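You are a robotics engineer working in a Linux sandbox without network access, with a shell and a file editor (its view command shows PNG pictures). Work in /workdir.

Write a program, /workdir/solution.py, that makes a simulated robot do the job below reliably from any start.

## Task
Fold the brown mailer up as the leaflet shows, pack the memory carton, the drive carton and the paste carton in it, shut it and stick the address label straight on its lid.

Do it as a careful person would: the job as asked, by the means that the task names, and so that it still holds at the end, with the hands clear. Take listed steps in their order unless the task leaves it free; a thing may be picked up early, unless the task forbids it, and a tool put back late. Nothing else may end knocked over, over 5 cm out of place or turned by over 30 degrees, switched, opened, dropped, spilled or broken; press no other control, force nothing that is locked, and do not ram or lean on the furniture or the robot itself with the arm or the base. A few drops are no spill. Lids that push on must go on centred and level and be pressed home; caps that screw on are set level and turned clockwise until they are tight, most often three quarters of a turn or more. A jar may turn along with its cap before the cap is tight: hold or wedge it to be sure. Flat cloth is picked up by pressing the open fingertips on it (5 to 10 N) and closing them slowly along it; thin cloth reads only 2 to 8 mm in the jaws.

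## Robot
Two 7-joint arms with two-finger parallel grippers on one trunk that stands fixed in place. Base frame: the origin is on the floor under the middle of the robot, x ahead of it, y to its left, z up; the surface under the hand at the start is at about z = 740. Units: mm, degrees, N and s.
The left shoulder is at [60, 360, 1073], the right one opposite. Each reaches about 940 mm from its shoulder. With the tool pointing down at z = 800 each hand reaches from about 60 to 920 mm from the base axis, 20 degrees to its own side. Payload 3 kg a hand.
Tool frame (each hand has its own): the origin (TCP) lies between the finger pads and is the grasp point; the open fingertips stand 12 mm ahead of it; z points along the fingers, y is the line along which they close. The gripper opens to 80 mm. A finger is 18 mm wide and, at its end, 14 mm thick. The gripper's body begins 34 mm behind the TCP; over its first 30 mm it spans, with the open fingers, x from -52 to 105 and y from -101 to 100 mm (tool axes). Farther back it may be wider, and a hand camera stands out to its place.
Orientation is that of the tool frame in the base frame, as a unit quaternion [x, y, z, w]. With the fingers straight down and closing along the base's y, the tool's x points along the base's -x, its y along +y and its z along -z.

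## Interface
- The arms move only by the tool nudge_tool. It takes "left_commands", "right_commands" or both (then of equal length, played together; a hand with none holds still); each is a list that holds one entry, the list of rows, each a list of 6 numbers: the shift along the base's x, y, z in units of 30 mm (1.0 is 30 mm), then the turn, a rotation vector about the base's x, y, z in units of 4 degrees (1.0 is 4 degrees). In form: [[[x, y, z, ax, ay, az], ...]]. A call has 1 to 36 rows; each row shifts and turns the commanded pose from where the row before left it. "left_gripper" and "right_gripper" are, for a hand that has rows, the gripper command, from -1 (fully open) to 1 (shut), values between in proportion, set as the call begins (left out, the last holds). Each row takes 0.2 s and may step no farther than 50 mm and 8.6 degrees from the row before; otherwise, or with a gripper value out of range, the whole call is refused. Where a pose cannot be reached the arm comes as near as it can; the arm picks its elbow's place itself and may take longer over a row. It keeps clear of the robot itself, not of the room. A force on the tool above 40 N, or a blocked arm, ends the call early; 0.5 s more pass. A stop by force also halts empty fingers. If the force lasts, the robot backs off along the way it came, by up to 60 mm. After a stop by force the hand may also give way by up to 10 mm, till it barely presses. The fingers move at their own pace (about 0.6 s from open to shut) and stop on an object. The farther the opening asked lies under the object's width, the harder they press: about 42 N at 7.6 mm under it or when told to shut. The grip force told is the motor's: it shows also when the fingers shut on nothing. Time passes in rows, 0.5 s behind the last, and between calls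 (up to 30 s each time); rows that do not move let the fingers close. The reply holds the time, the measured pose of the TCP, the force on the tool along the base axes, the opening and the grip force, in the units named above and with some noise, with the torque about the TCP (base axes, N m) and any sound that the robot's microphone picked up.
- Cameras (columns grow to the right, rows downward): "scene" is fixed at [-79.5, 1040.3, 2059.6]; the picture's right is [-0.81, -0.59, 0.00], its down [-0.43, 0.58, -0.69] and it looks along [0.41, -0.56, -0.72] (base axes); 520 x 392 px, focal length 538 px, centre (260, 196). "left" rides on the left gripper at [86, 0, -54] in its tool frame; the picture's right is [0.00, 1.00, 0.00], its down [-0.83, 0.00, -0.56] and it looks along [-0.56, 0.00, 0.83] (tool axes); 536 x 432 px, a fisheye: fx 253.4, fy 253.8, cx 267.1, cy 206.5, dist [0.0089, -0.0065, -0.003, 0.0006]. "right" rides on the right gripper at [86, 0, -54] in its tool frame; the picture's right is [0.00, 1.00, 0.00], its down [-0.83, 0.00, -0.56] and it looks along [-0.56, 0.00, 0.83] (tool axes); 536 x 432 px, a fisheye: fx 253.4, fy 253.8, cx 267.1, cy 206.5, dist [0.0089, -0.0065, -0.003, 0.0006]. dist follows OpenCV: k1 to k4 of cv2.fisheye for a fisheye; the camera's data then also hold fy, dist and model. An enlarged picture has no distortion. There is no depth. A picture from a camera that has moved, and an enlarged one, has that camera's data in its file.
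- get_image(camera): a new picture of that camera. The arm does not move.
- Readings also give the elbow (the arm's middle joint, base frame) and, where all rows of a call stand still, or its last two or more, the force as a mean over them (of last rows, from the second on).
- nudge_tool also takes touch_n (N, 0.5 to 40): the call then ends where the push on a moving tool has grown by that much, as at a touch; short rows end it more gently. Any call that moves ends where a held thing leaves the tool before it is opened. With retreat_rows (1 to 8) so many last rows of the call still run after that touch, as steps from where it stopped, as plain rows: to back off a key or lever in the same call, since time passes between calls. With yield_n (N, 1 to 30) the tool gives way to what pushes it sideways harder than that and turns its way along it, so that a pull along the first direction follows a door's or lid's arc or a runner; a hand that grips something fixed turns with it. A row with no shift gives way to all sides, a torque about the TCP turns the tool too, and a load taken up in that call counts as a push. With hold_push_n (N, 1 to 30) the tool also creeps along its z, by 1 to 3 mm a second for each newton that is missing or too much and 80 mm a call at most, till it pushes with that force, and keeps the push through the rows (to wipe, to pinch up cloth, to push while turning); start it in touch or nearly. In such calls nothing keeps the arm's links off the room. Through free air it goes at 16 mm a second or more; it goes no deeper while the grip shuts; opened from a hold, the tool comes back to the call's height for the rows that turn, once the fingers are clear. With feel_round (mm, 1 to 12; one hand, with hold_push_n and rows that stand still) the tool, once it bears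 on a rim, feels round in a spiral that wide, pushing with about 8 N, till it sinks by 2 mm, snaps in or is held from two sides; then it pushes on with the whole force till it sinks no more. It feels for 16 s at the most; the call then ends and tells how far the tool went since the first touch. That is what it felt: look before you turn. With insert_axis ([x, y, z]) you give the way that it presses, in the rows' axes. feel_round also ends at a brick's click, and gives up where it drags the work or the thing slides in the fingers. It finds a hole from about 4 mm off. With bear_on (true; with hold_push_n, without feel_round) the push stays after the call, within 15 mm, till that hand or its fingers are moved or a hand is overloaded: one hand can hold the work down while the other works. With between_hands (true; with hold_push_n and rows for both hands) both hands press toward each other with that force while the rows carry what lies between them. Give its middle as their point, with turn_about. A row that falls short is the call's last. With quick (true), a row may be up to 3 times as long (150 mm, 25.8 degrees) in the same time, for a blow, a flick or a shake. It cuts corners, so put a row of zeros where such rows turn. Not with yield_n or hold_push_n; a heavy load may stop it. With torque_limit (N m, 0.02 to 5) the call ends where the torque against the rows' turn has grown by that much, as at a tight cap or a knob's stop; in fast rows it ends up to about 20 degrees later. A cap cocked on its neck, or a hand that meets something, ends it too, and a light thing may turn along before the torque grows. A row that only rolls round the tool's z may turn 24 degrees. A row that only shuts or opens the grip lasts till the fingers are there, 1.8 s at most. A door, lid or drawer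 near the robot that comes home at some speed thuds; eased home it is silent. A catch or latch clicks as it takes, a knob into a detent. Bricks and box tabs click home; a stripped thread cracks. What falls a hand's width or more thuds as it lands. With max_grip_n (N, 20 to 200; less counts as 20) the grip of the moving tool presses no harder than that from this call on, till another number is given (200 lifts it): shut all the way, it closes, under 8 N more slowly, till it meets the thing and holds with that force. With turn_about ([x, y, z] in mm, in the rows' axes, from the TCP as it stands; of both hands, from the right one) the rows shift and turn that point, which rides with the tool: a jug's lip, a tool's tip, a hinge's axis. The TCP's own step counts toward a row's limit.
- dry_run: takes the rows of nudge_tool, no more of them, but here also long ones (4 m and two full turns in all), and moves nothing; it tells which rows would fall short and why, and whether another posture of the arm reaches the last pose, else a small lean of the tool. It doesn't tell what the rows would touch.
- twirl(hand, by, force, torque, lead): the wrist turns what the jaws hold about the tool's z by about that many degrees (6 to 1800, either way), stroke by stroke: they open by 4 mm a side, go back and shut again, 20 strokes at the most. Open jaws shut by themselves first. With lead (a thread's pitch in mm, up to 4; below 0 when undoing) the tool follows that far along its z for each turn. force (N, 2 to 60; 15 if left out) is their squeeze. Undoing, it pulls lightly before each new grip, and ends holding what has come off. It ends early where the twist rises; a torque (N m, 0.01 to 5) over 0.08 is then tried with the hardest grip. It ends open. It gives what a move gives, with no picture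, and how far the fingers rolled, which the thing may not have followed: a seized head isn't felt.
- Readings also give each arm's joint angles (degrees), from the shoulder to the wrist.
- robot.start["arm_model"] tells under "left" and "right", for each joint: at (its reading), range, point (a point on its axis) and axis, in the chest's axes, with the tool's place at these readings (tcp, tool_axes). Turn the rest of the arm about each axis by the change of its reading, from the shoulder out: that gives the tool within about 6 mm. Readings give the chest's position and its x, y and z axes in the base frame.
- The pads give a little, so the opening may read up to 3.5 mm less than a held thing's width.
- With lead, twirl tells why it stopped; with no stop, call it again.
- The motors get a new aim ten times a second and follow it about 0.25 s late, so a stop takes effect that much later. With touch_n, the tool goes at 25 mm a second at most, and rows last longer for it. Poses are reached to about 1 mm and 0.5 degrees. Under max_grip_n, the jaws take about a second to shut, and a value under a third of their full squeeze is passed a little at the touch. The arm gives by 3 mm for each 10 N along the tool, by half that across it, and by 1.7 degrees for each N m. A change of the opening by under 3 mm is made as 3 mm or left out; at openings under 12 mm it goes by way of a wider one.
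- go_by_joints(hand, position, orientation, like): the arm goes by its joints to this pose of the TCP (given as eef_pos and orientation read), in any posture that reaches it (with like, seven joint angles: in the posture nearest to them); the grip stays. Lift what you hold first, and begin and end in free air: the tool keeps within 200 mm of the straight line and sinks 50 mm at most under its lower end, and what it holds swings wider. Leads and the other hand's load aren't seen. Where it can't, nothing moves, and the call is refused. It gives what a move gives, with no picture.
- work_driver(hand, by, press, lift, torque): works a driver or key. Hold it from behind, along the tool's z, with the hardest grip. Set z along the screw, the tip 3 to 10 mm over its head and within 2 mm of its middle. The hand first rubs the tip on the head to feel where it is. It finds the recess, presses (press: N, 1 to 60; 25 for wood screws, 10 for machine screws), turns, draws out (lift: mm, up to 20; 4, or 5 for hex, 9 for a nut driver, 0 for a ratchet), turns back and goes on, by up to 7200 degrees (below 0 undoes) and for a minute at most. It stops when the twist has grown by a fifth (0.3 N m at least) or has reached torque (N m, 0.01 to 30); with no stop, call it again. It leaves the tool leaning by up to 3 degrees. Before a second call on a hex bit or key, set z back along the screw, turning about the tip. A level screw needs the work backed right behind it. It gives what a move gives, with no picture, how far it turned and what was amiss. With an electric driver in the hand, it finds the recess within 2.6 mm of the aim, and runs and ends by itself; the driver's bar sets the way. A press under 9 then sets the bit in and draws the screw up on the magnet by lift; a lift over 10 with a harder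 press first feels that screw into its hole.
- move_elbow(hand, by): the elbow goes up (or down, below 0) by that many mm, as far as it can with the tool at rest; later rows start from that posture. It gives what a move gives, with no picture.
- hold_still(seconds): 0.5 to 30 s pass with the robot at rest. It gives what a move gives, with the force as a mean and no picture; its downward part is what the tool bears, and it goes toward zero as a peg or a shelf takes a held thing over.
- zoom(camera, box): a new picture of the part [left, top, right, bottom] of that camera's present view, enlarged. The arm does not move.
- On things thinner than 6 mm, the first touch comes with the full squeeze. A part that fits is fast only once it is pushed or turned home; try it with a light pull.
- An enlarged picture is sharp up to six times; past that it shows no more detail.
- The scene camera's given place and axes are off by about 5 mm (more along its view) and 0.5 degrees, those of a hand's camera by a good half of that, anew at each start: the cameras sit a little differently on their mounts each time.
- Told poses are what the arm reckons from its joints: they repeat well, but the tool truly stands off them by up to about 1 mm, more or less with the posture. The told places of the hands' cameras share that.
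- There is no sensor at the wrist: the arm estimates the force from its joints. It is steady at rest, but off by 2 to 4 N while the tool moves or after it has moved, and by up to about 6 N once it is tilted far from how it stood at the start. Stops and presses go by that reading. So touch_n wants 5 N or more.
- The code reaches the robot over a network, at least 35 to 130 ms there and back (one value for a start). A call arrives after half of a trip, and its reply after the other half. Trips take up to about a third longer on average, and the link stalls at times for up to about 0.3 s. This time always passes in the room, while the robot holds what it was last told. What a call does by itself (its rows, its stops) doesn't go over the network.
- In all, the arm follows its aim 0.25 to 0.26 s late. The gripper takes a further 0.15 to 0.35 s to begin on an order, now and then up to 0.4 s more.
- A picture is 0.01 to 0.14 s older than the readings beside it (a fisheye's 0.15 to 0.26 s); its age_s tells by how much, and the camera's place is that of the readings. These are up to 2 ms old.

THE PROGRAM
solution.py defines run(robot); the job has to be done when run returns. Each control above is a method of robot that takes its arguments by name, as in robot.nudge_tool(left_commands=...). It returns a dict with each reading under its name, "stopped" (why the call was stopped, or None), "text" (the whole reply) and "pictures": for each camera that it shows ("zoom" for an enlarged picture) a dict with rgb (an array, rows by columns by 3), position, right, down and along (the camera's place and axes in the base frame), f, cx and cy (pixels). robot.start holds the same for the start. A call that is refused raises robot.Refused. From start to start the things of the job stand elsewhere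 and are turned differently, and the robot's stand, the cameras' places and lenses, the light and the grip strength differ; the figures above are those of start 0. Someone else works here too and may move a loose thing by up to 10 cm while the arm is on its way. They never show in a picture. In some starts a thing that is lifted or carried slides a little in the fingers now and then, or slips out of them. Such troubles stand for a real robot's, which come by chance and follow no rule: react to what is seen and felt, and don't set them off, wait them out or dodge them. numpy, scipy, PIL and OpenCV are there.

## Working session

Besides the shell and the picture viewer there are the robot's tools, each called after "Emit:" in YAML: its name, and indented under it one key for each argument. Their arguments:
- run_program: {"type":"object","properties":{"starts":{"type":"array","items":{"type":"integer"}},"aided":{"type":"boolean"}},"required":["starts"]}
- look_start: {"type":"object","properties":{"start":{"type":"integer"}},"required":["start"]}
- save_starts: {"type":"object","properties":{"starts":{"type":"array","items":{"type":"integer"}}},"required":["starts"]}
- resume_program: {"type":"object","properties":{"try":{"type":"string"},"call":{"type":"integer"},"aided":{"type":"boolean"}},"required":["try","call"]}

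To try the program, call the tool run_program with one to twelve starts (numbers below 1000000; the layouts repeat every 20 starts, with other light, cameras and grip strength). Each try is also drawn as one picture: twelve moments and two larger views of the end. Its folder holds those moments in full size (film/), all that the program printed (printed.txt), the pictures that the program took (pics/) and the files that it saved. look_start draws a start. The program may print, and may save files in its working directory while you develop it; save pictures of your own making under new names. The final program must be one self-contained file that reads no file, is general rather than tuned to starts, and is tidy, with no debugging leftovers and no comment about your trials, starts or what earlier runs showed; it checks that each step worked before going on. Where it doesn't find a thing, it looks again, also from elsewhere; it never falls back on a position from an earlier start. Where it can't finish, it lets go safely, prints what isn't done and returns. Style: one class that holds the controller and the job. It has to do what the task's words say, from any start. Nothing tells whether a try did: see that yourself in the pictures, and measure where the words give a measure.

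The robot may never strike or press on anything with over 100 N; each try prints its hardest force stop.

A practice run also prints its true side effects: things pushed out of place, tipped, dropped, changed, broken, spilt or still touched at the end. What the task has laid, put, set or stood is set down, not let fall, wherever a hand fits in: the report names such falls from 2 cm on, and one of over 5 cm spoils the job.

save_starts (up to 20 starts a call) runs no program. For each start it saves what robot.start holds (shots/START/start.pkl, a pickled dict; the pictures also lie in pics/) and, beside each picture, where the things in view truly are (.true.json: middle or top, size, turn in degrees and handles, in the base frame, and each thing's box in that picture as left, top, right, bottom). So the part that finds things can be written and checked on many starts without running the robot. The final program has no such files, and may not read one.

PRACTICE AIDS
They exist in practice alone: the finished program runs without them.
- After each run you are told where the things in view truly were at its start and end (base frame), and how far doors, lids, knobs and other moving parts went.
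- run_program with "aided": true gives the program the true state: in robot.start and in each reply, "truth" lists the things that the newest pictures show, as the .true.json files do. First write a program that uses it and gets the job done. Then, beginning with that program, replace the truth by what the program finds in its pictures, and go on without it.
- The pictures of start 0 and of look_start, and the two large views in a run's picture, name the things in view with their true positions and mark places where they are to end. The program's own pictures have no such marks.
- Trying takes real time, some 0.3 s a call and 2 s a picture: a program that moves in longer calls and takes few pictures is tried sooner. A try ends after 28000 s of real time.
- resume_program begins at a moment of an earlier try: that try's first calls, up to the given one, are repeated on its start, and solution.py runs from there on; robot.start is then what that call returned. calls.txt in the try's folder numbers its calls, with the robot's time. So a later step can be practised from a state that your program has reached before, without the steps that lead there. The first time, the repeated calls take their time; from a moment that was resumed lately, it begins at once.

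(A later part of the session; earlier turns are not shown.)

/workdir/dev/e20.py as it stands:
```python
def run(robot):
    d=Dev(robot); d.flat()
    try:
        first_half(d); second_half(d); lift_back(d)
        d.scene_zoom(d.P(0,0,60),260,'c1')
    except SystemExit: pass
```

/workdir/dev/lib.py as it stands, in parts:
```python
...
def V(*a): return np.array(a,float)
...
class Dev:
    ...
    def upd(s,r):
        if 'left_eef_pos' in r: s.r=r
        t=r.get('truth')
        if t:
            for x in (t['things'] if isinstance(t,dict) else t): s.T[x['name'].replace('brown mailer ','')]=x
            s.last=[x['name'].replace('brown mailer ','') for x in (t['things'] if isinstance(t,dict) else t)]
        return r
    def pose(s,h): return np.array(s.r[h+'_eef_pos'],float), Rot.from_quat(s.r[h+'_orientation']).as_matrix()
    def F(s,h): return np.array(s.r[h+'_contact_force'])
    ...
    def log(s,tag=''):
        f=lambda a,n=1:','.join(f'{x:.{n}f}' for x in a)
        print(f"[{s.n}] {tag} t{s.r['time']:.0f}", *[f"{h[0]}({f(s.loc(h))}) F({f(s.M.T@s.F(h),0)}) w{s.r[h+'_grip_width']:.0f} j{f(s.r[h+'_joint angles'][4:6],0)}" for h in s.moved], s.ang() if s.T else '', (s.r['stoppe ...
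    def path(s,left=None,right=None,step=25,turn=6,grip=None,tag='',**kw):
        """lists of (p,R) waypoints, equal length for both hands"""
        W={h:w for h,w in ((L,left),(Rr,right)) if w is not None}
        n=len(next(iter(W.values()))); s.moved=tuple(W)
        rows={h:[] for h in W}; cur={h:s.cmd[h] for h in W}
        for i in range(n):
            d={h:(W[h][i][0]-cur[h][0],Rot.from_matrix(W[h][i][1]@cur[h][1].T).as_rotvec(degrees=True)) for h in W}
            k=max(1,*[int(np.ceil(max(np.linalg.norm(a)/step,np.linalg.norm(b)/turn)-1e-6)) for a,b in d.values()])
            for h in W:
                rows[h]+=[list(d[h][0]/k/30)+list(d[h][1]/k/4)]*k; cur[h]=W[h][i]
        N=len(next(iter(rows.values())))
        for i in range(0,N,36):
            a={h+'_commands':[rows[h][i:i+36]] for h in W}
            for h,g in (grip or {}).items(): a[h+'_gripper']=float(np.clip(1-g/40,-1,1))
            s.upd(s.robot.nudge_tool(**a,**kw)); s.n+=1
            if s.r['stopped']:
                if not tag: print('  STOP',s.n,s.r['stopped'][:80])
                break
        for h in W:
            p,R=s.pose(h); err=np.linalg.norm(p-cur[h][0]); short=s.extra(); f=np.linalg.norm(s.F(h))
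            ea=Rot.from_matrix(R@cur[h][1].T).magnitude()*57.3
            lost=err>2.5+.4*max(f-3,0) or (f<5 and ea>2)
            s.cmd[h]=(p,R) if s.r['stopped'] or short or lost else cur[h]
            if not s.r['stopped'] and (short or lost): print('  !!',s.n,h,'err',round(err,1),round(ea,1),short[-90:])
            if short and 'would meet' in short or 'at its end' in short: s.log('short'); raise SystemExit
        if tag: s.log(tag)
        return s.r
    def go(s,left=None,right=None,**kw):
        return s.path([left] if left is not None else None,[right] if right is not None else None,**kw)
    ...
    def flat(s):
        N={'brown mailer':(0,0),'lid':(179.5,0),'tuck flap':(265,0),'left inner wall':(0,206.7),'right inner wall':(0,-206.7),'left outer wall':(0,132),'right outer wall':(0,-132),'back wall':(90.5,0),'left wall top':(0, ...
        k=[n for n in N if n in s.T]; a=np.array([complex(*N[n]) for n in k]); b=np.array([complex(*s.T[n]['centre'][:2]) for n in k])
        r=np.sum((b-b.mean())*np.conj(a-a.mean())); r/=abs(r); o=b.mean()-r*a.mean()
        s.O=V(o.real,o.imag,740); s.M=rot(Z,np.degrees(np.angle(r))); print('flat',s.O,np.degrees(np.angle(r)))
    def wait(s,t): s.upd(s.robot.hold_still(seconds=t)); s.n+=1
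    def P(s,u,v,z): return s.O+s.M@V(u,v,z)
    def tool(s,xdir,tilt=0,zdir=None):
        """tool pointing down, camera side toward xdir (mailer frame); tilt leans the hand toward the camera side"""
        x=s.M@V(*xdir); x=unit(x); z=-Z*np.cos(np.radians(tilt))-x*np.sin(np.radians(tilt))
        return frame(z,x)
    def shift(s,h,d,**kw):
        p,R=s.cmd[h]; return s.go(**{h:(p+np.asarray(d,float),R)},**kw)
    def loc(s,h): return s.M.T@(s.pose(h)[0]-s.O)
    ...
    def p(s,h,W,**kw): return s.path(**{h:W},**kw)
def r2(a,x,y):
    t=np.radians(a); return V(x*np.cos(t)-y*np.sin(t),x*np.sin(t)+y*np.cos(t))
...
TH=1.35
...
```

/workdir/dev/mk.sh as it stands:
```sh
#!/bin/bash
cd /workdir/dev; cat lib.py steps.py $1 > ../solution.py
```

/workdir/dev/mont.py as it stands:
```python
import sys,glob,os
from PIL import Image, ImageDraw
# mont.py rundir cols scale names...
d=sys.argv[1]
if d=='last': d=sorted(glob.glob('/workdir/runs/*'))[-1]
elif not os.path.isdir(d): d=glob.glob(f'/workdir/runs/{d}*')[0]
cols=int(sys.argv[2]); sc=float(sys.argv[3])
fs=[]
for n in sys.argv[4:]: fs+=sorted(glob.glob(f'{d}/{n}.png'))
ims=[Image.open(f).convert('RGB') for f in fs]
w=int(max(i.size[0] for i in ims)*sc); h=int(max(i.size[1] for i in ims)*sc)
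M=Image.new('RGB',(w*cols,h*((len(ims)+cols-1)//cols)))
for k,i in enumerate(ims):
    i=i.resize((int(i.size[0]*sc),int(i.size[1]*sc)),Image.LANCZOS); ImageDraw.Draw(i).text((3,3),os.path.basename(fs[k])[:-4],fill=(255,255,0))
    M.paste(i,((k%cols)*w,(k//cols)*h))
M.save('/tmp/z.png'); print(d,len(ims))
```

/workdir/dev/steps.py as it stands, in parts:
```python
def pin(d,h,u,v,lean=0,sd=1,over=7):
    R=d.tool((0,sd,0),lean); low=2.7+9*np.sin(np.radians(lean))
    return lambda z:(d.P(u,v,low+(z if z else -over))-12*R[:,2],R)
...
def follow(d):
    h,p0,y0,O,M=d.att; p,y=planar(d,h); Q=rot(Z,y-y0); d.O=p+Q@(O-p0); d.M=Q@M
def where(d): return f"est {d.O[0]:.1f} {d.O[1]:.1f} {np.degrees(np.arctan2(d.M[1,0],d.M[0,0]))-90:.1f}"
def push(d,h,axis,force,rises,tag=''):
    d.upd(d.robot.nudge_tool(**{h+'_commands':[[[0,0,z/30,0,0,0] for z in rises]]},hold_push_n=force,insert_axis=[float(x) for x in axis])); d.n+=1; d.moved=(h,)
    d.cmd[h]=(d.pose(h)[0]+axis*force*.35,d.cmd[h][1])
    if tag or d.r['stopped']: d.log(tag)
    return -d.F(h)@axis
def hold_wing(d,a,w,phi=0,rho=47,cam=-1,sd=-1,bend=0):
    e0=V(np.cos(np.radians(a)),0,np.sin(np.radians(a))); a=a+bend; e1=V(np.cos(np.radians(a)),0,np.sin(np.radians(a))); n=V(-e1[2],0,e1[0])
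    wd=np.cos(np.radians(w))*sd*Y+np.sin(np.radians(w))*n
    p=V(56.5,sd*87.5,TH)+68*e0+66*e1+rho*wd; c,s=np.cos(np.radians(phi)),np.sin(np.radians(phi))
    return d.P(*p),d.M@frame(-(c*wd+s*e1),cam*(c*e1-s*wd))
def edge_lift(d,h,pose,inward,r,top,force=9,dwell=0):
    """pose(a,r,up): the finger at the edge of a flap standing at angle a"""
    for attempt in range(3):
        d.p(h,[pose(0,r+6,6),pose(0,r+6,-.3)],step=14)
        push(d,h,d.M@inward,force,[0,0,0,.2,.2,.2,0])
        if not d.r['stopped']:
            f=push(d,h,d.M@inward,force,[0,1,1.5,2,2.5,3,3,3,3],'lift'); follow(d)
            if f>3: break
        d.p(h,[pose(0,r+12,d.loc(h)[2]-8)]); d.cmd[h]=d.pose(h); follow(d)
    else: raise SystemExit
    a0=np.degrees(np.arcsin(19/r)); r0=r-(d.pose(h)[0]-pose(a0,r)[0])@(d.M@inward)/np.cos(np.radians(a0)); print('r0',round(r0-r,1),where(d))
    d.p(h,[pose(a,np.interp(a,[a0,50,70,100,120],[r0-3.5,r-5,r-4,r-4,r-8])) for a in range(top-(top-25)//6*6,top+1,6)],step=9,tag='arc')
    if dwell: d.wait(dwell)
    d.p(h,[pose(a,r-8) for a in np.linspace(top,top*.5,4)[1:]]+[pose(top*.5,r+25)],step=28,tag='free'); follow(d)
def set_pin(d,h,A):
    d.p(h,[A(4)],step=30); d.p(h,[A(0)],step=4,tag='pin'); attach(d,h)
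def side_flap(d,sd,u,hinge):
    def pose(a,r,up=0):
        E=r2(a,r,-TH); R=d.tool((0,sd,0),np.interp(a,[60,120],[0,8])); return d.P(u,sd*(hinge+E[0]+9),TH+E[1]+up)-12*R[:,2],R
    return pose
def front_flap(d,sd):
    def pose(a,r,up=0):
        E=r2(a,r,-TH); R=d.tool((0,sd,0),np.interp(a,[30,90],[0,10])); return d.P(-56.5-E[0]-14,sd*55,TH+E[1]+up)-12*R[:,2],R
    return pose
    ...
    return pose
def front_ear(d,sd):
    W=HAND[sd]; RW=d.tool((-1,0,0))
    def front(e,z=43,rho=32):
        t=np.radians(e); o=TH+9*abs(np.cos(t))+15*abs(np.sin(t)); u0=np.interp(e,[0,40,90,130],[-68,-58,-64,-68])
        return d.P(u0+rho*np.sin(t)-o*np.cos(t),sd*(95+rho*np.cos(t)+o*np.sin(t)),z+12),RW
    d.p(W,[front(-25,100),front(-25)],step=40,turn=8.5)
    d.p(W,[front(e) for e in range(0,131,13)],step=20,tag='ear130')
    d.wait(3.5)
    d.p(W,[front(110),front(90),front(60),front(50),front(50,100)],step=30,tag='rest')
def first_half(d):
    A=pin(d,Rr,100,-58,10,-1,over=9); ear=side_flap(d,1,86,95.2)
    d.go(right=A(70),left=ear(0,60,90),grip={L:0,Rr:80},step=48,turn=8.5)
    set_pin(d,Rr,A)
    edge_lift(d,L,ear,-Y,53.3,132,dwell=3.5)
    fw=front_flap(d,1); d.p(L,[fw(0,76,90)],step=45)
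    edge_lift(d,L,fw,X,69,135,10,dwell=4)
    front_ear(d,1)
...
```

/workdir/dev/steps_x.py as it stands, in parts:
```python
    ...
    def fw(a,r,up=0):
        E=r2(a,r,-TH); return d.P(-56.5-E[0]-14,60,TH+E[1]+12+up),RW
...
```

```bash
cd /workdir; cat > dev/e22.py <<'EOF'
def run(robot):
    d=Dev(robot); d.flat()
    for h,u,v,xd,z0 in ((L,86,175,(0,1,0),1.2),(L,86,175,(-1,0,0),-.5),(L,150,190,(0,1,0),-.5),(L,260,150,(0,1,0),-.5),(L,-100,190,(0,1,0),-.5),(L,0,290,(0,1,0),-.5),(Rr,-100,-190,(0,-1,0),-.5),(Rr,-150,-60,(0,-1,0),-.5)):
        sd=np.sign(v); R=d.tool(xd); at=lambda z,dv=0:(d.P(u,v+sd*dv,z+12),R)
        d.p(h,[at(40)],step=48,turn=8.5,grip={h:0})
        out=[]
        for k in range(3):
            d.p(h,[at(4)],step=20,grip={h:0}); d.p(h,[at(z0)],step=2.3,tag=None)
            s1=bool(d.r['stopped']); z=d.loc(h)[2]-12; fz=d.F(h)[2]
            if not s1: d.p(h,[at(z0,-8)],step=3)
            out.append(f"{'S' if s1 else '-'}{'S' if d.r['stopped'] and not s1 else '-'} z{z:.1f} f{fz:.0f}")
        print(h,d.pose(h)[0],np.array(d.r[h+'_joint angles']),out)
        d.p(h,[at(40)],step=48)
        if v==290: d.p(h,[at(200)],step=48)
EOF
sed -i "s/if not tag: print('  STOP',s.n,s.r\['stopped'\]\[:80\])/if tag=='': print('  STOP',s.n,s.r['stopped'][:40])/" dev/lib.py; dev/mk.sh e22.py
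```

```text
(no output)
```

Emit:
run_program:
  starts: [11]
  aided: true

```text
start 11: the program ran to its end; ended at 98 s after 85 calls; force stops 13, the hardest at 62 N; side effects: none; picture: runs/037_start11/film.png
truly, at the start (base frame, mm): brown mailer middle [428.0, 93.0, 741.0], turned -80.0 degrees; memory carton middle [384.0, -212.0, 748.0], turned 17.0 degrees; brown mailer inside top [431.0, 93.0, 743.0], turned -80.0 degrees; drive carton middle [577.0, -258.0, 748.0], turned 14.0 degrees; paste carton middle [723.0, -181.0, 748.0], turned 47.0 degrees; address label middle [685.0, 341.0, 815.0], turned -119.0 degrees; brown mailer left back ear middle [493.0, 227.0, 741.0], turned to 0.0 degrees (shut 90.0, open 0.0); brown mailer back wall middle [517.0, 109.0, 741.0], turned to -0.0 degrees (shut 90.0, open 0.0); brown mailer left outer wall middle [404.0, 223.0, 741.0], turned to -0.0 degrees (shut 90.0, open 0.0); brown mailer left lid wing middle [584.0, 235.0, 741.0], turned to 0.0 degrees (shut 90.0, open 0.0); brown mailer lid middle [604.0, 125.0, 741.0], turned to -0.0 degrees (shut 90.0, open 0.0); brown mailer left wall top middle [397.0, 260.0, 741.0], turned to 0.0 degrees (shut 90.0, open 0.0); brown mailer left inner wall middle [390.0, 296.0, 741.0], turned to 0.0 degrees (shut 90.0, open 0.0); brown mailer left front ear middle [318.0, 194.0, 741.0], turned to -0.0 degrees (shut 90.0, open 0.0); brown mailer front wall middle [339.0, 76.0, 741.0], turned to 0.0 degrees (shut 90.0, open 0.0); brown mailer right back ear middle [537.0, -9.0, 741.0], turned to 0.0 degrees (shut 90.0, open 0.0)
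truly, at the end (base frame, mm): brown mailer middle [428.0, 93.0, 741.0], turned -80.0 degrees; memory carton middle [384.0, -212.0, 748.0], turned 17.0 degrees; brown mailer inside top [431.0, 93.0, 743.0], turned -80.0 degrees; drive carton middle [577.0, -258.0, 748.0], turned 14.0 degrees; paste carton middle [723.0, -181.0, 748.0], turned 47.0 degrees; address label middle [714.0, 340.0, 815.0], turned -114.0 degrees; brown mailer front wall middle [339.0, 76.0, 741.0], turned to 0.0 degrees (shut 90.0, open 0.0); brown mailer right front ear middle [362.0, -42.0, 741.0], turned to -0.0 degrees (shut 90.0, open 0.0); brown mailer right outer wall middle [452.0, -38.0, 741.0], turned to -0.0 degrees (shut 90.0, open 0.0); brown mailer right wall top middle [458.0, -75.0, 741.0], turned to 0.0 degrees (shut 90.0, open 0.0); brown mailer left front ear middle [318.0, 194.0, 741.0], turned to -0.0 degrees (shut 90.0, open 0.0); brown mailer right inner wall middle [465.0, -111.0, 741.0], turned to 0.0 degrees (shut 90.0, open 0.0); brown mailer left inner wall middle [390.0, 296.0, 741.0], turned to 0.0 degrees (shut 90.0, open 0.0); brown mailer left wall top middle [397.0, 260.0, 741.0], turned to 0.0 degrees (shut 90.0, open 0.0); brown mailer left outer wall middle [404.0, 223.0, 741.0], turned to -0.0 degrees (shut 90.0, open 0.0); brown mailer right back ear middle [537.0, -9.0, 741.0], turned to 0.0 degrees (shut 90.0, open 0.0)
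truly, parts that move: brown mailer left back ear turns from 90 (shut) to 0 (open) degrees: 0 at the start, 0 to 0 on the way, 0 at the end; brown mailer back wall turns from 90 (shut) to 0 (open) degrees: -0 at the start, -0 to -0 on the way, -0 at the end; brown mailer left outer wall turns from 90 (shut) to 0 (open) degrees: -0 at the start, -0 to -0 on the way, -0 at the end; brown mailer left lid wing turns from 90 (shut) to 0 (open) degrees: 0 at the start, 0 to 0 on the way, 0 at the end; brown mailer lid turns from 90 (shut) to 0 (open) degrees: -0 at the start, -0 to -0 on the way, -0 at the end; brown mailer left wall top turns from 90 (shut) to 0 (open) degrees: 0 at the start, 0 to 0 on the way, 0 at the end; brown mailer left inner wall turns from 90 (shut) to 0 (open) degrees: 0 at the start, 0 to 0 on the way, 0 at the end; brown mailer left front ear turns from 90 (shut) to 0 (open) degrees: -0 at the start, -0 to -0 on the way, -0 at the end
flat [427.7  92.9 740. ] 10.402880576088176
left [482.8 272.9 753.1] [  8.9  24.2   1.8 147.   -4.5   9.  -64.4] ['-- z1.2 f0', '-- z1.0 f-1', '-- z1.1 f-1']
  STOP 15 stopped in row 3 (left hand): the force 
  STOP 21 stopped in row 2 (left hand): the force 
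left [480.3 279.9 752.5] [ 23.5  24.6  -8.2 147.1  21.6   9.2   5.1] ['-S z0.1 f2', '-- z0.5 f1', '-S z0.5 f1']
  STOP 26 stopped in row 3 (left hand): the force 
  STOP 31 stopped in row 3 (left hand): the force 
left [541.5 306.4 752.5] [  3.4  28.4   2.2 137.4  -4.9  14.4 -69.5] ['-S z0.2 f2', 'S- z0.7 f-0', '-S z0.1 f2']
  STOP 34 stopped in row 2 (left hand): the force 
  STOP 36 stopped in row 2 (left hand): the force 
  STOP 38 stopped in row 2 (left hand): the force 
left [658.  284.6 778.7] [  4.2  35.5   2.7 117.4  -7.2  22.8 -66.5] ['S- z27.5 f2', 'S- z27.3 f5', 'S- z26.7 f4']
  !! 40 left err 5.1 1.3 
  !! 41 left err 4.7 0.5 
left [296.8 255.  752.2] [ 106.5   34.3  -53.9  164.3  101.3   27.4 -124.3] ['-- z0.2 f1', '-- z0.2 f2', '-- z0.4 f4']
  STOP 55 stopped in row 3 (left hand): the force 
left [376.7 371.4 752.4] [  75.    38.1  -54.8  156.8   91.5   30.4 -144.3] ['-S z0.2 f2', '-- z0.3 f2', '-- z0.3 f2']
  STOP 67 stopped in row 3 (right hand): the force
right [ 362.4 -104.8  752.2] [ 31.5  22.2   4.5 152.9 -17.7   5.3 -47.3] ['-S z0.3 f3', '-- z0.5 f2', '-- z0.2 f3']
right [289.3  14.2 752.3] [ 46.   25.4   8.5 145.2 -20.3  10.2 -27.1] ['-- z0.2 f2', '-- z0.4 f3', '-- z0.1 f2']
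```

```bash
cd /workdir; python - <<'EOF'
import re
s=open('dev/steps.py').read()
a=s.index('def push('); b=s.index('def hold_wing(')
s=s[:a]+'''def push(d,h,axis,force,W,tag=''):
    """rows through the poses W, keeping a push along axis"""
    rows=[]; cur=W[0]
    for p,R in W[1:]:
        rows.append(list((p-cur[0])/30)+list(Rot.from_matrix(R@cur[1].T).as_rotvec(degrees=True)/4)); cur=(p,R)
    d.upd(d.robot.nudge_tool(**{h+'_commands':[rows]},hold_push_n=force,insert_axis=[float(x) for x in axis])); d.n+=1; d.moved=(h,)
    f=-d.F(h)@axis; d.cmd[h]=(d.pose(h)[0]+axis*max(f,0)*.35,W[-1][1])
    if tag or d.r['stopped']: d.log(tag)
    return f
'''+s[b:]
a=s.index('def edge_lift('); b=s.index('def set_pin(')
s=s[:a]+'''def edge_lift(d,h,pose,inward,r,top,force=11,dwell=0):
    """pose(a,r,up): the finger at the edge of a flap standing at angle a"""
    d.p(h,[pose(0,r-14,6)],step=30); d.p(h,[pose(0,r-14,0)],step=3)
    dz=d.pose(h)[0][2]-pose(0,r,2.7)[0][2]; fz=d.F(h)[2]; gap=.75
    d.p(h,[pose(0,r-14,6),pose(0,r+5,6)],step=10)
    for attempt in range(3):
        low=pose(0,r+5,dz+gap); d.p(h,[pose(0,r+5,dz+gap+2),low,low],step=5)
        e=d.pose(h)[0][2]-low[0][2]
        if abs(e)>.35: d.shift(h,-Z*e*.8)
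        e2=d.pose(h)[0][2]-low[0][2]
        f1=push(d,h,d.M@inward,force,[low]*6); e3=d.pose(h)[0][2]-low[0][2]; follow(d)
        r0=r-(d.pose(h)[0]-pose(0,r)[0])@(d.M@inward)
        print(f'dz{dz:.1f} f{fz:.0f} e{e:.1f},{e2:.1f},{e3:.1f} F{f1:.0f} r{r0-r:.1f}')
        if d.r['stopped']: raise SystemExit
        A=[0,0,1,2.5,4.5,7,10,13,16,19,22,25]
        f=push(d,h,d.M@inward,force,[pose(a,r) for a in A],'lift'); follow(d)
        if f>3: break
        d.p(h,[pose(0,r+10,d.loc(h)[2]-8)]); d.cmd[h]=d.pose(h); follow(d)
    else: raise SystemExit
    r0=r-(d.pose(h)[0]-pose(25,r)[0])@(d.M@inward)/np.cos(np.radians(25)); print('r0',round(r0-r,1),where(d))
    d.p(h,[pose(a,np.interp(a,[25,50,70,100,120],[r0-3.5,r-5,r-4,r-4,r-8])) for a in range(top-(top-30)//6*6,top+1,6)],step=9,tag='arc')
    if dwell: d.wait(dwell)
    d.p(h,[pose(a,r-8) for a in np.linspace(top,top*.5,4)[1:]]+[pose(top*.5,r+25)],step=28,tag='free'); follow(d)
'''+s[b:]
s=s.replace('over=9','over=11').replace('69,135,10,','69,135,12,')
open('dev/steps.py','w').write(s)
EOF
dev/mk.sh e20.py
```

```text
(no output)
```

Emit:
run_program:
  starts: [11]
  aided: true

```text
start 11: the program ran to its end; ended at 64 s after 29 calls; force stops 1, the hardest at 40 N; side effects: parcel is still touched; parcel back is still touched; picture: runs/038_start11/film.png
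truly, at the start (base frame, mm): brown mailer middle [428.0, 93.0, 741.0], turned -80.0 degrees; memory carton middle [384.0, -212.0, 748.0], turned 17.0 degrees; brown mailer inside top [431.0, 93.0, 743.0], turned -80.0 degrees; drive carton middle [577.0, -258.0, 748.0], turned 14.0 degrees; paste carton middle [723.0, -181.0, 748.0], turned 47.0 degrees; address label middle [685.0, 341.0, 815.0], turned -119.0 degrees; brown mailer left back ear middle [493.0, 227.0, 741.0], turned to 0.0 degrees (shut 90.0, open 0.0); brown mailer back wall middle [517.0, 109.0, 741.0], turned to -0.0 degrees (shut 90.0, open 0.0); brown mailer left outer wall middle [404.0, 223.0, 741.0], turned to -0.0 degrees (shut 90.0, open 0.0); brown mailer left lid wing middle [584.0, 235.0, 741.0], turned to 0.0 degrees (shut 90.0, open 0.0); brown mailer lid middle [604.0, 125.0, 741.0], turned to -0.0 degrees (shut 90.0, open 0.0); brown mailer left wall top middle [397.0, 260.0, 741.0], turned to 0.0 degrees (shut 90.0, open 0.0); brown mailer left inner wall middle [390.0, 296.0, 741.0], turned to 0.0 degrees (shut 90.0, open 0.0); brown mailer left front ear middle [318.0, 194.0, 741.0], turned to -0.0 degrees (shut 90.0, open 0.0); brown mailer front wall middle [339.0, 76.0, 741.0], turned to 0.0 degrees (shut 90.0, open 0.0); brown mailer right back ear middle [537.0, -9.0, 741.0], turned to 0.0 degrees (shut 90.0, open 0.0)
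truly, at the end (base frame, mm): brown mailer middle [433.0, 94.0, 741.0], turned -81.0 degrees; memory carton middle [384.0, -212.0, 748.0], turned 17.0 degrees; brown mailer inside top [437.0, 95.0, 743.0], turned -81.0 degrees; drive carton middle [577.0, -258.0, 748.0], turned 14.0 degrees; paste carton middle [723.0, -181.0, 748.0], turned 47.0 degrees; address label middle [685.0, 341.0, 815.0], turned -119.0 degrees; brown mailer left back ear middle [506.0, 208.0, 766.0], turned to 73.9 degrees (shut 90.0, open 0.0); brown mailer back wall middle [523.0, 108.0, 741.0], turned to 0.0 degrees (shut 90.0, open 0.0); brown mailer right back ear middle [540.0, -11.0, 742.0], turned to 0.1 degrees (shut 90.0, open 0.0); brown mailer right lid wing middle [628.0, 11.0, 742.0], turned to 0.1 degrees (shut 90.0, open 0.0); brown mailer lid middle [611.0, 122.0, 741.0], turned to -0.0 degrees (shut 90.0, open 0.0); brown mailer left lid wing middle [593.0, 233.0, 742.0], turned to 0.1 degrees (shut 90.0, open 0.0); brown mailer right outer wall middle [454.0, -37.0, 742.0], turned to 0.4 degrees (shut 90.0, open 0.0); brown mailer left outer wall middle [413.0, 225.0, 742.0], turned to 0.1 degrees (shut 90.0, open 0.0); brown mailer right wall top middle [460.0, -74.0, 742.0], turned to -0.0 degrees (shut 90.0, open 0.0); brown mailer left wall top middle [407.0, 262.0, 742.0], turned to -0.0 degrees (shut 90.0, open 0.0)
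truly, parts that move: brown mailer left back ear turns from 90 (shut) to 0 (open) degrees: 0 at the start, -0.1 to 131.1 on the way, 73.9 at the end; brown mailer back wall turns from 90 (shut) to 0 (open) degrees: -0 at the start, -0 to 6.5 on the way, 0 at the end; brown mailer left outer wall turns from 90 (shut) to 0 (open) degrees: -0 at the start, -0 to 0.6 on the way, 0.1 at the end; brown mailer left lid wing turns from 90 (shut) to 0 (open) degrees: 0 at the start, 0 to 0.1 on the way, 0.1 at the end; brown mailer lid turns from 90 (shut) to 0 (open) degrees: -0 at the start, -0 to -0 on the way, -0 at the end; brown mailer left wall top turns from 90 (shut) to 0 (open) degrees: 0 at the start, 0 to 0 on the way, -0 at the end; brown mailer left inner wall turns from 90 (shut) to 0 (open) degrees: 0 at the start, 0 to 0 on the way, -0 at the end; brown mailer left front ear turns from 90 (shut) to 0 (open) degrees: -0 at the start, -0 to -0 on the way, -0 at the end
flat [427.7  92.9 740. ] 10.402880576088176
[3] pin t5 r(101.3,-59.7,15.7) F(-8,-1,25) w80 j-7,24  | M [428, 93, 742] -80 t0  
dz0.4 f7 e0.2,0.2,-0.2 F10 r-1.6
[9] lift t14 l(86.5,150.6,35.9) F(-1,7,1) w0 j-1,13 LBE=26 | M [428, 92, 742] -79 t0  
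r0 -2.4 est 428.0 92.4 -79.4
[10] arc t18 l(86.2,76.9,47.6) F(-1,2,1) w0 j10,11 LBE=131 | M [428, 92, 742] -79 t0  
[12] free t24 l(85.5,138.0,84.1) F(-1,2,-0) w0 j1,19 LBE=74 | M [428, 92, 742] -79 t0  
dz0.6 f10 e-0.7,-0.6,-0.1 F8 r-2.5
[20] lift t36 l(-130.1,56.3,41.3) F(-12,4,-1) w0 j-20,4 BW=6 FW=7 LBE=74 | M [432, 94, 748] -80 t6  
r0 -1.3 est 431.3 93.9 -80.1
  !! 21 left err 3.3 0.1 
[21] arc t41 l(-29.1,54.1,58.3) F(-1,1,-1) w0 j2,2 FW=21 LBE=74 | M [435, 94, 742] -81 t0  
[23] free t47 l(-108.4,56.6,99.7) F(-1,0,-0) w0 j35,11 FW=21 LBE=74 | M [434, 94, 742] -81 t0  
[25] ear130 t54 l(-32.5,88.4,55.4) F(-1,0,-1) w0 j80,42 FW=21 LBE=74 | M [434, 94, 742] -81 t0  
[27] rest t60 l(-47.1,129.9,112.5) F(-0,-0,-1) w0 j70,46  | M [434, 94, 742] -81 t0  
  STOP 28 stopped in row 13 (right hand): the forc
  !! 29 left err 37.1 0.6 er arm; short by 17.0 mm and 0.0 degrees) / the left forearm leant on something, up to 6 N
[29] short t64 l(100.4,60.9,57.2) F(-1,-0,-1) w80 j74,39 LBE=74 | M [433, 94, 741] -81 t0  m would meet the other arm; short by 17.0 mm and 0.0 degrees) / the left forearm leant on something, up to 6 N
```

```bash
cd /workdir; ls runs/038_start11/film; python dev/mont.py 038 2 0.8 'film/07*' 'film/09*' 'film/10*' 'film/11*'; python - <<'EOF'
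import pickle,numpy as np
np.set_printoptions(precision=1,suppress=True)
m=pickle.load(open('/workdir/shots/14/start.pkl','rb'))['arm_model']['left']
for k in m: print(k,np.array(m[k]).tolist())
EOF
```

```text
00_0s.png
01_5s.png
02_11s.png
03_18s.png
04_24s.png
05_30s.png
06_36s.png
07_45s.png
08_51s.png
09_58s.png
10_64s.png
11_64s.png
/workdir/runs/038_start11 4
at [12.95, 3.97, 7.38, 114.14, -0.55, 61.99, 20.58]
range [[-164.0, 164.0], [-99.0, 99.0], [-164.0, 164.0], [6.0, 174.0], [-164.0, 164.0], [-33.0, 179.0], [-209.0, 119.0]]
point [[60.0, 360.0, 0.0], [60.0, 360.0, 0.0], [81.3, 355.1, 315.2], [158.5, 326.5, 309.6], [512.3, 194.5, 201.7], [512.3, 194.5, 201.7], [594.6, 163.6, 94.6]]
axis [[0.0, 0.0, -1.0], [0.2241, 0.9746, 0.0], [-0.0674, 0.0155, -0.9976], [0.3471, 0.9378, -0.0089], [-0.8261, 0.3102, 0.4705], [0.3513, 0.9363, -0.0004], [0.0011, 0.0, 1.0]]
slides [False, False, False, False, False, False, False]
tcp [594.5, 163.6, -5.4]
tool_axes [[-1.0, -0.0003, 0.0011], [-0.0003, 1.0, 0.0], [-0.0011, 0.0, -1.0]]
```

View /tmp/z.png

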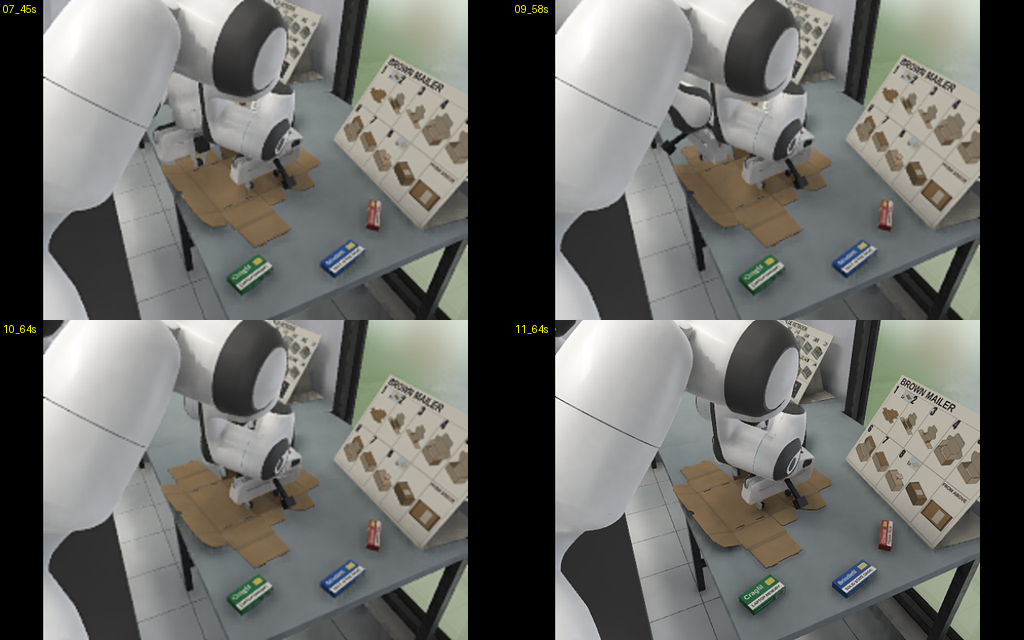

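```bash
cd /workdir; cat > dev/e23.py <<'EOF'
def run(robot):
    d=Dev(robot); d.flat()
    A=pin(d,L,25,70,10,1,over=11); fw=front_flap(d,-1)
    d.go(left=A(70),right=fw(0,60,90),grip={L:80,Rr:0},step=48,turn=8.5)
    set_pin(d,L,A)
    edge_lift(d,Rr,fw,X,69,135,12,dwell=4)
    def over(top,dwell,n=1):
        d.p(Rr,[fw(60,95),fw(60,58)],step=25)
        for k in range(n):
            d.p(Rr,[fw(a,58) for a in (75,90,105,120,130)]+[fw(a,58) for a in range(135,top+1,3)],step=14,tag=f'over{top}')
            d.wait(dwell)
            d.p(Rr,[fw(a,58) for a in (130,110,90,70,60)],step=25,tag='rest')
        d.p(Rr,[fw(60,95)],step=25)
    over(138,20); over(138,1,2); over(147,4); over(156,4); d.wait(20); d.log('later')
EOF
dev/mk.sh e23.py
```

```text
(no output)
```

Emit:
run_program:
  starts: [14]
  aided: true

```text
start 14: the program ran to its end; ended at 111 s after 36 calls; force stops 0; side effects: parcel is still touched; parcel back is still touched; picture: runs/039_start14/film.png
truly, at the start (base frame, mm): brown mailer middle [451.0, 35.0, 741.0], turned -82.0 degrees; memory carton middle [798.0, -246.0, 748.0], turned 85.0 degrees; brown mailer inside top [455.0, 36.0, 743.0], turned -82.0 degrees; drive carton middle [484.0, -247.0, 748.0], turned 158.0 degrees; paste carton middle [646.0, -228.0, 748.0], turned -40.0 degrees; address label middle [600.0, 312.0, 815.0], turned -72.0 degrees; brown mailer right inner wall middle [481.0, -169.0, 741.0], turned to 0.0 degrees (shut 90.0, open 0.0); brown mailer left lid wing middle [613.0, 172.0, 741.0], turned to 0.0 degrees (shut 90.0, open 0.0); brown mailer left back ear middle [522.0, 167.0, 741.0], turned to 0.0 degrees (shut 90.0, open 0.0); label feeder middle [639.0, 325.0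, 777.0], turned -72.0 degrees; brown mailer right wall top middle [475.0, -133.0, 741.0], turned to 0.0 degrees (shut 90.0, open 0.0); brown mailer lid middle [629.0, 61.0, 741.0], turned to -0.0 degrees (shut 90.0, open 0.0); brown mailer back wall middle [541.0, 48.0, 741.0], turned to -0.0 degrees (shut 90.0, open 0.0); brown mailer tuck flap middle [713.0, 73.0, 741.0], turned to -0.0 degrees (shut 90.0, open 0.0); brown mailer right outer wall middle [470.0, -96.0, 741.0], turned to -0.0 degrees (shut 90.0, open 0.0); brown mailer left outer wall middle [432.0, 166.0, 741.0], turned to -0.0 degrees (shut 90.0, open 0.0)
truly, at the end (base frame, mm): brown mailer middle [455.0, 35.0, 741.0], turned -81.0 degrees; memory carton middle [798.0, -246.0, 748.0], turned 85.0 degrees; brown mailer inside top [459.0, 36.0, 743.0], turned -81.0 degrees; drive carton middle [484.0, -247.0, 748.0], turned 158.0 degrees; paste carton middle [646.0, -228.0, 748.0], turned -40.0 degrees; address label middle [600.0, 312.0, 815.0], turned -72.0 degrees; brown mailer left outer wall middle [435.0, 166.0, 742.0], turned to 0.1 degrees (shut 90.0, open 0.0); brown mailer left back ear middle [525.0, 168.0, 742.0], turned to 0.1 degrees (shut 90.0, open 0.0); brown mailer back wall middle [545.0, 50.0, 741.0], turned to 0.0 degrees (shut 90.0, open 0.0); brown mailer front wall middle [371.0, 22.0, 758.0], turned to 29.7 degrees (shut 90.0, open 0.0); brown mailer left wall top middle [429.0, 203.0, 742.0], turned to -0.0 degrees (shut 90.0, open 0.0); brown mailer right front ear middle [391.0, -97.0, 758.0], turned to 0.2 degrees (shut 90.0, open 0.0); brown mailer left front ear middle [353.0, 141.0, 758.0], turned to 0.0 degrees (shut 90.0, open 0.0); brown mailer left inner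 wall middle [423.0, 239.0, 742.0], turned to -0.0 degrees (shut 90.0, open 0.0); brown mailer left lid wing middle [615.0, 174.0, 742.0], turned to 0.0 degrees (shut 90.0, open 0.0); brown mailer right outer wall middle [476.0, -96.0, 741.0], turned to -0.0 degrees (shut 90.0, open 0.0)
truly, parts that move: brown mailer right inner wall turns from 90 (shut) to 0 (open) degrees: 0 at the start, 0 to 0 on the way, 0 at the end; brown mailer left lid wing turns from 90 (shut) to 0 (open) degrees: 0 at the start, 0 to 0 on the way, 0 at the end; brown mailer left back ear turns from 90 (shut) to 0 (open) degrees: 0 at the start, 0 to 0.1 on the way, 0.1 at the end; brown mailer right wall top turns from 90 (shut) to 0 (open) degrees: 0 at the start, 0 to 0 on the way, 0 at the end; brown mailer lid turns from 90 (shut) to 0 (open) degrees: -0 at the start, -0 to -0 on the way, 0 at the end; brown mailer back wall turns from 90 (shut) to 0 (open) degrees: -0 at the start, -0 to -0 on the way, 0 at the end; brown mailer tuck flap turns from 90 (shut) to 0 (open) degrees: -0 at the start, -0 to -0 on the way, -0 at the end; brown mailer right outer wall turns from 90 (shut) to 0 (open) degrees: -0 at the start, -0 to -0 on the way, -0 at the end
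flat [451.1  35.1 740. ] 8.24544157750264
[3] pin t6 l(25.8,71.3,16.0) F(-6,5,30) w80 j7,5  | M [451, 35, 741] -82 t0  
dz0.7 f8 e-0.2,-0.2,0.1 F8 r-2.2
[9] lift t14 r(-128.1,-57.0,40.7) F(-8,-5,-2) w0 j-20,14 FW=24 | M [455, 35, 741] -81 t0  
r0 -3.0 est 455.2 35.6 -80.8
  !! 10 right err 3.0 0.4 
[10] arc t19 r(-27.2,-54.6,58.4) F(0,0,1) w0 j-7,14 FW=30 | M [456, 36, 741] -81 t0  
[12] free t25 r(-108.2,-57.4,99.4) F(1,-0,-2) w0 j-1,16 FW=30 | M [456, 36, 741] -81 t0  
[14] over138 t29 r(-28.8,-57.5,53.1) F(-0,-0,-0) w0 j-10,14 FW=30 | M [456, 36, 741] -81 t0  
[16] rest t51 r(-101.0,-57.5,63.9) F(0,1,-1) w0 j-12,13 FW=30 | M [456, 35, 741] -81 t0  
[19] over138 t56 r(-29.1,-58.2,53.5) F(-1,0,0) w0 j-11,13 FW=30 | M [456, 35, 741] -81 t0  
[21] rest t59 r(-101.6,-56.4,63.7) F(0,1,-1) w0 j-14,13 FW=30 | M [456, 35, 741] -81 t0  
[22] over138 t62 r(-28.9,-57.8,53.9) F(-1,0,0) w0 j-9,14 FW=30 | M [456, 35, 741] -81 t0  
[24] rest t65 r(-101.2,-57.0,63.4) F(0,0,-0) w0 j-12,13 FW=30 | M [456, 35, 741] -81 t0  
[27] over147 t70 r(-23.0,-57.6,46.3) F(-0,1,-1) w0 j-11,13 FW=30 | M [456, 35, 741] -81 t0  
[29] rest t76 r(-101.3,-57.0,63.5) F(0,1,0) w0 j-13,13 FW=30 | M [456, 35, 741] -81 t0  
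[32] over156 t83 r(-18.6,-58.2,38.2) F(0,-0,1) w0 j-13,13 FW=30 | M [456, 35, 741] -81 t0  
[34] rest t89 r(-101.2,-57.5,63.1) F(0,1,-1) w0 j-14,12 FW=30 | M [455, 35, 741] -81 t0  
[36] later t111 r(-120.1,-57.0,94.2) F(1,0,-2) w0 j-6,16 FW=30 | M [455, 35, 741] -81 t0
```

```bash
cd /workdir; python - <<'EOF'
s=open('dev/steps.py').read()
a=s.index('def edge_lift('); b=s.index('def set_pin(')
s=s[:a]+'''def flap(d,hinge,out,r,xdir,lean=0):
    """poses of a shut hand whose tip edge lies o under the free edge of a flap standing at angle a"""
    out=V(*out,0); side=abs(out@V(*xdir))>.5; slope=0 if side else 15
    def pose(a,o=0,gap=0,up=0):
        R=d.tool(xdir,np.interp(a,[50,100],[0,lean])); E=r2(a,r,-TH)-r2(max(a,90+slope),o,0)
        p=V(*hinge,TH+E[1]+up)+out*(E[0]+gap+(8 if side else 12.5))
        return d.P(*p)-12*R[:,2],R
    pose.r=r; pose.out=out
    return pose
def edge_lift(d,h,pose,top,force=11,dwell=0):
    r=pose.r; axis=lambda a:-d.M@pose.out*np.cos(np.radians(a))-Z*np.sin(np.radians(a))
    d.p(h,[pose(0,0,-14,6)],step=30); d.p(h,[pose(0,0,-14)],step=3)
    dz=d.pose(h)[0][2]-pose(0,0,0,2.7)[0][2]; up=dz+.75
    d.p(h,[pose(0,0,-14,6),pose(0,0,6,6)],step=10)
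    for attempt in range(3):
        low=pose(0,0,6,up); d.p(h,[pose(0,0,6,up+2),low,low],step=5)
        e=d.pose(h)[0][2]-low[0][2]
        if abs(e)>.5: d.shift(h,-Z*e*.8)
        f1=push(d,h,axis(0),force,[low]*6); e3=d.pose(h)[0][2]-low[0][2]; follow(d)
        print(f'dz{dz:.1f} e{e:.1f},{e3:.1f} F{f1:.0f} r{(pose(0)[0]-d.pose(h)[0])@axis(0):.1f}')
        if d.r['stopped']: raise SystemExit
        f=push(d,h,axis(0),force,[pose(a) for a in (0,0,1,2.5,4.5,7,10,13,16,19,22,25)],'lift'); follow(d)
        if f>3: break
        d.p(h,[pose(0,0,10,d.loc(h)[2]-8)]); d.cmd[h]=d.pose(h); follow(d)
    else: raise SystemExit
    push(d,h,axis(35),force,[pose(a) for a in range(25,51,5)],'lift50'); follow(d)
    z0=r*np.sin(np.radians(24))-4; arc=[pose(a,np.interp(a,[24,62,100],[z0,13,11])) for a in range(24,top,8)]+[pose(top,11)]
    d.cmd[h]=(d.cmd[h][0],d.pose(h)[1])
    d.p(h,[pose(45,0,8,4),pose(30,0,12),pose(0,0,5,4+dz)],step=25,tag='out')
    d.p(h,arc,step=12,tag='arc')
    if dwell: d.wait(dwell)
    d.p(h,[pose(a,11) for a in np.linspace(top,top*.5,4)[1:]]+[pose(top*.5,0,12,15)],step=28,tag='free'); follow(d)
'''+s[b:]
a=s.index('def side_flap('); b=s.index('def front_ear(')
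s=s[:a]+'''def back_ear(d,sd): return flap(d,(86,sd*95.2),(0,sd),53.3,(0,sd,0),8)
def wing_flap(d,sd): return flap(d,(191,sd*87),(0,sd),60,(0,sd,0),8)
def front_flap(d,sd): return flap(d,(-56.5,sd*58),(-1,0),69,(0,sd,0),10)
def inner_flap(d,sd): return flap(d,(0,sd*169.7),(0,sd),70.8,(-1,0,0))
'''+s[b:]
open('dev/steps.py','w').write(s)
EOF
cat > dev/e23.py <<'EOF'
def run(robot):
    d=Dev(robot); d.flat()
    A=pin(d,L,25,70,10,1,over=11); fw=front_flap(d,-1)
    d.go(left=A(70),right=fw(0,0,-10,90),grip={L:80,Rr:0},step=48,turn=8.5)
    set_pin(d,L,A)
    edge_lift(d,Rr,fw,135,12,dwell=4)
    if d.T['front wall']['now']<60: return
    def over(top,dwell,n=1):
        d.p(Rr,[fw(60,11,8)],step=25)
        for k in range(n):
            d.p(Rr,[fw(a,11) for a in (75,90,105,120,130)]+[fw(a,11) for a in range(135,top+1,3)],step=14,tag=f'over{top}')
            d.wait(dwell)
            d.p(Rr,[fw(a,11) for a in (130,110,90,70,60)],step=25,tag='rest')
    over(138,20); over(138,1,2); over(147,4); over(156,4); d.wait(15); d.log('later')
EOF
dev/mk.sh e23.py
```

```text
(no output)
```

Emit:
run_program:
  starts: [14]
  aided: true

```text
start 14: the program ran to its end; ended at 26 s after 14 calls; force stops 1, the hardest at 40 N; side effects: parcel is still touched; parcel back is still touched; picture: runs/040_start14/film.png
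truly, at the start (base frame, mm): brown mailer middle [451.0, 35.0, 741.0], turned -82.0 degrees; memory carton middle [798.0, -246.0, 748.0], turned 85.0 degrees; brown mailer inside top [455.0, 36.0, 743.0], turned -82.0 degrees; drive carton middle [484.0, -247.0, 748.0], turned 158.0 degrees; paste carton middle [646.0, -228.0, 748.0], turned -40.0 degrees; address label middle [600.0, 312.0, 815.0], turned -72.0 degrees; brown mailer right inner wall middle [481.0, -169.0, 741.0], turned to 0.0 degrees (shut 90.0, open 0.0); brown mailer left lid wing middle [613.0, 172.0, 741.0], turned to 0.0 degrees (shut 90.0, open 0.0); brown mailer left back ear middle [522.0, 167.0, 741.0], turned to 0.0 degrees (shut 90.0, open 0.0); label feeder middle [639.0, 325.0, 777.0], turned -72.0 degrees; brown mailer right wall top middle [475.0, -133.0, 741.0], turned to 0.0 degrees (shut 90.0, open 0.0); brown mailer lid middle [629.0, 61.0, 741.0], turned to -0.0 degrees (shut 90.0, open 0.0); brown mailer back wall middle [541.0, 48.0, 741.0], turned to -0.0 degrees (shut 90.0, open 0.0); brown mailer tuck flap middle [713.0, 73.0, 741.0], turned to -0.0 degrees (shut 90.0, open 0.0); brown mailer right outer wall middle [470.0, -96.0, 741.0], turned to -0.0 degrees (shut 90.0, open 0.0); brown mailer left outer wall middle [432.0, 166.0, 741.0], turned to -0.0 degrees (shut 90.0, open 0.0)
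truly, at the end (base frame, mm): brown mailer middle [477.0, 43.0, 741.0], turned -72.0 degrees; memory carton middle [798.0, -246.0, 748.0], turned 85.0 degrees; brown mailer inside top [481.0, 44.0, 743.0], turned -72.0 degrees; drive carton middle [484.0, -247.0, 748.0], turned 158.0 degrees; paste carton middle [646.0, -228.0, 748.0], turned -40.0 degrees; address label middle [600.0, 312.0, 815.0], turned -72.0 degrees; brown mailer left outer wall middle [436.0, 169.0, 742.0], turned to 0.3 degrees (shut 90.0, open 0.0); brown mailer left back ear middle [525.0, 185.0, 742.0], turned to 1.3 degrees (shut 90.0, open 0.0); brown mailer front wall middle [396.0, 17.0, 759.0], turned to 31.8 degrees (shut 90.0, open 0.0); brown mailer back wall middle [563.0, 71.0, 741.0], turned to -0.0 degrees (shut 90.0, open 0.0); brown mailer left wall top middle [425.0, 205.0, 742.0], turned to 0.0 degrees (shut 90.0, open 0.0); brown mailer left front ear middle [360.0, 131.0, 759.0], turned to 0.0 degrees (shut 90.0, open 0.0); brown mailer right front ear middle [434.0, -97.0, 759.0], turned to 0.1 degrees (shut 90.0, open 0.0); brown mailer left inner wall middle [413.0, 240.0, 742.0], turned to 0.0 degrees (shut 90.0, open 0.0); brown mailer left lid wing middle [613.0, 205.0, 742.0], turned to 1.3 degrees (shut 90.0, open 0.0); brown mailer lid middle [648.0, 99.0, 742.0], turned to 0.0 degrees (shut 90.0, open 0.0)
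truly, parts that move: brown mailer right inner wall turns from 90 (shut) to 0 (open) degrees: 0 at the start, 0 to 0 on the way, 0 at the end; brown mailer left lid wing turns from 90 (shut) to 0 (open) degrees: 0 at the start, 0 to 1.3 on the way, 1.3 at the end; brown mailer left back ear turns from 90 (shut) to 0 (open) degrees: 0 at the start, 0 to 1.3 on the way, 1.3 at the end; brown mailer right wall top turns from 90 (shut) to 0 (open) degrees: 0 at the start, 0 to 0 on the way, 0 at the end; brown mailer lid turns from 90 (shut) to 0 (open) degrees: -0 at the start, -0 to -0 on the way, 0 at the end; brown mailer back wall turns from 90 (shut) to 0 (open) degrees: -0 at the start, -0 to -0 on the way, -0 at the end; brown mailer tuck flap turns from 90 (shut) to 0 (open) degrees: -0 at the start, -0 to -0 on the way, -0 at the end; brown mailer right outer wall turns from 90 (shut) to 0 (open) degrees: -0 at the start, -0 to 0.4 on the way, 0.4 at the end
flat [451.1  35.1 740. ] 8.24544157750264
[3] pin t6 l(25.9,71.5,15.9) F(-6,5,30) w80 j7,5  | M [451, 35, 741] -82 t0  
dz0.7 e0.3,-0.4 F8 r-0.8
[9] lift t14 r(-127.6,-58.8,41.4) F(-8,-6,-1) w0 j-19,13 FW=24 | M [456, 35, 741] -81 t0  
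[10] lift50 t16 r(-111.2,-57.4,65.8) F(-9,-6,3) w0 j-15,18 FW=51 | M [456, 35, 741] -81 t0  
  !! 11 right err 3.0 0.7 
[11] out t17 r(-142.4,-56.0,18.8) F(-0,0,1) w0 j-25,8 FW=21 | M [456, 35, 741] -81 t0  
[12] arc t20 r(-88.5,-60.3,69.3) F(-0,1,-1) w0 j-10,14 FW=32 | M [477, 43, 741] -72 t0 stopped in row 10 (left hand): the force on the tool passed its limit  
[14] free t26 r(-109.7,-59.0,90.7) F(1,1,-1) w0 j-7,17 FW=32 | M [477, 43, 741] -72 t0
```

```bash
cd /workdir; ls runs/040_start14/film; python dev/mont.py 040 2 1.0 'film/07*' 'film/08*' 'film/09*' 'film/10*'
```

```text
00_0s.png
01_0s.png
02_6s.png
03_6s.png
04_12s.png
05_12s.png
06_17s.png
07_17s.png
08_24s.png
09_24s.png
10_26s.png
11_26s.png
/workdir/runs/040_start14 4
```

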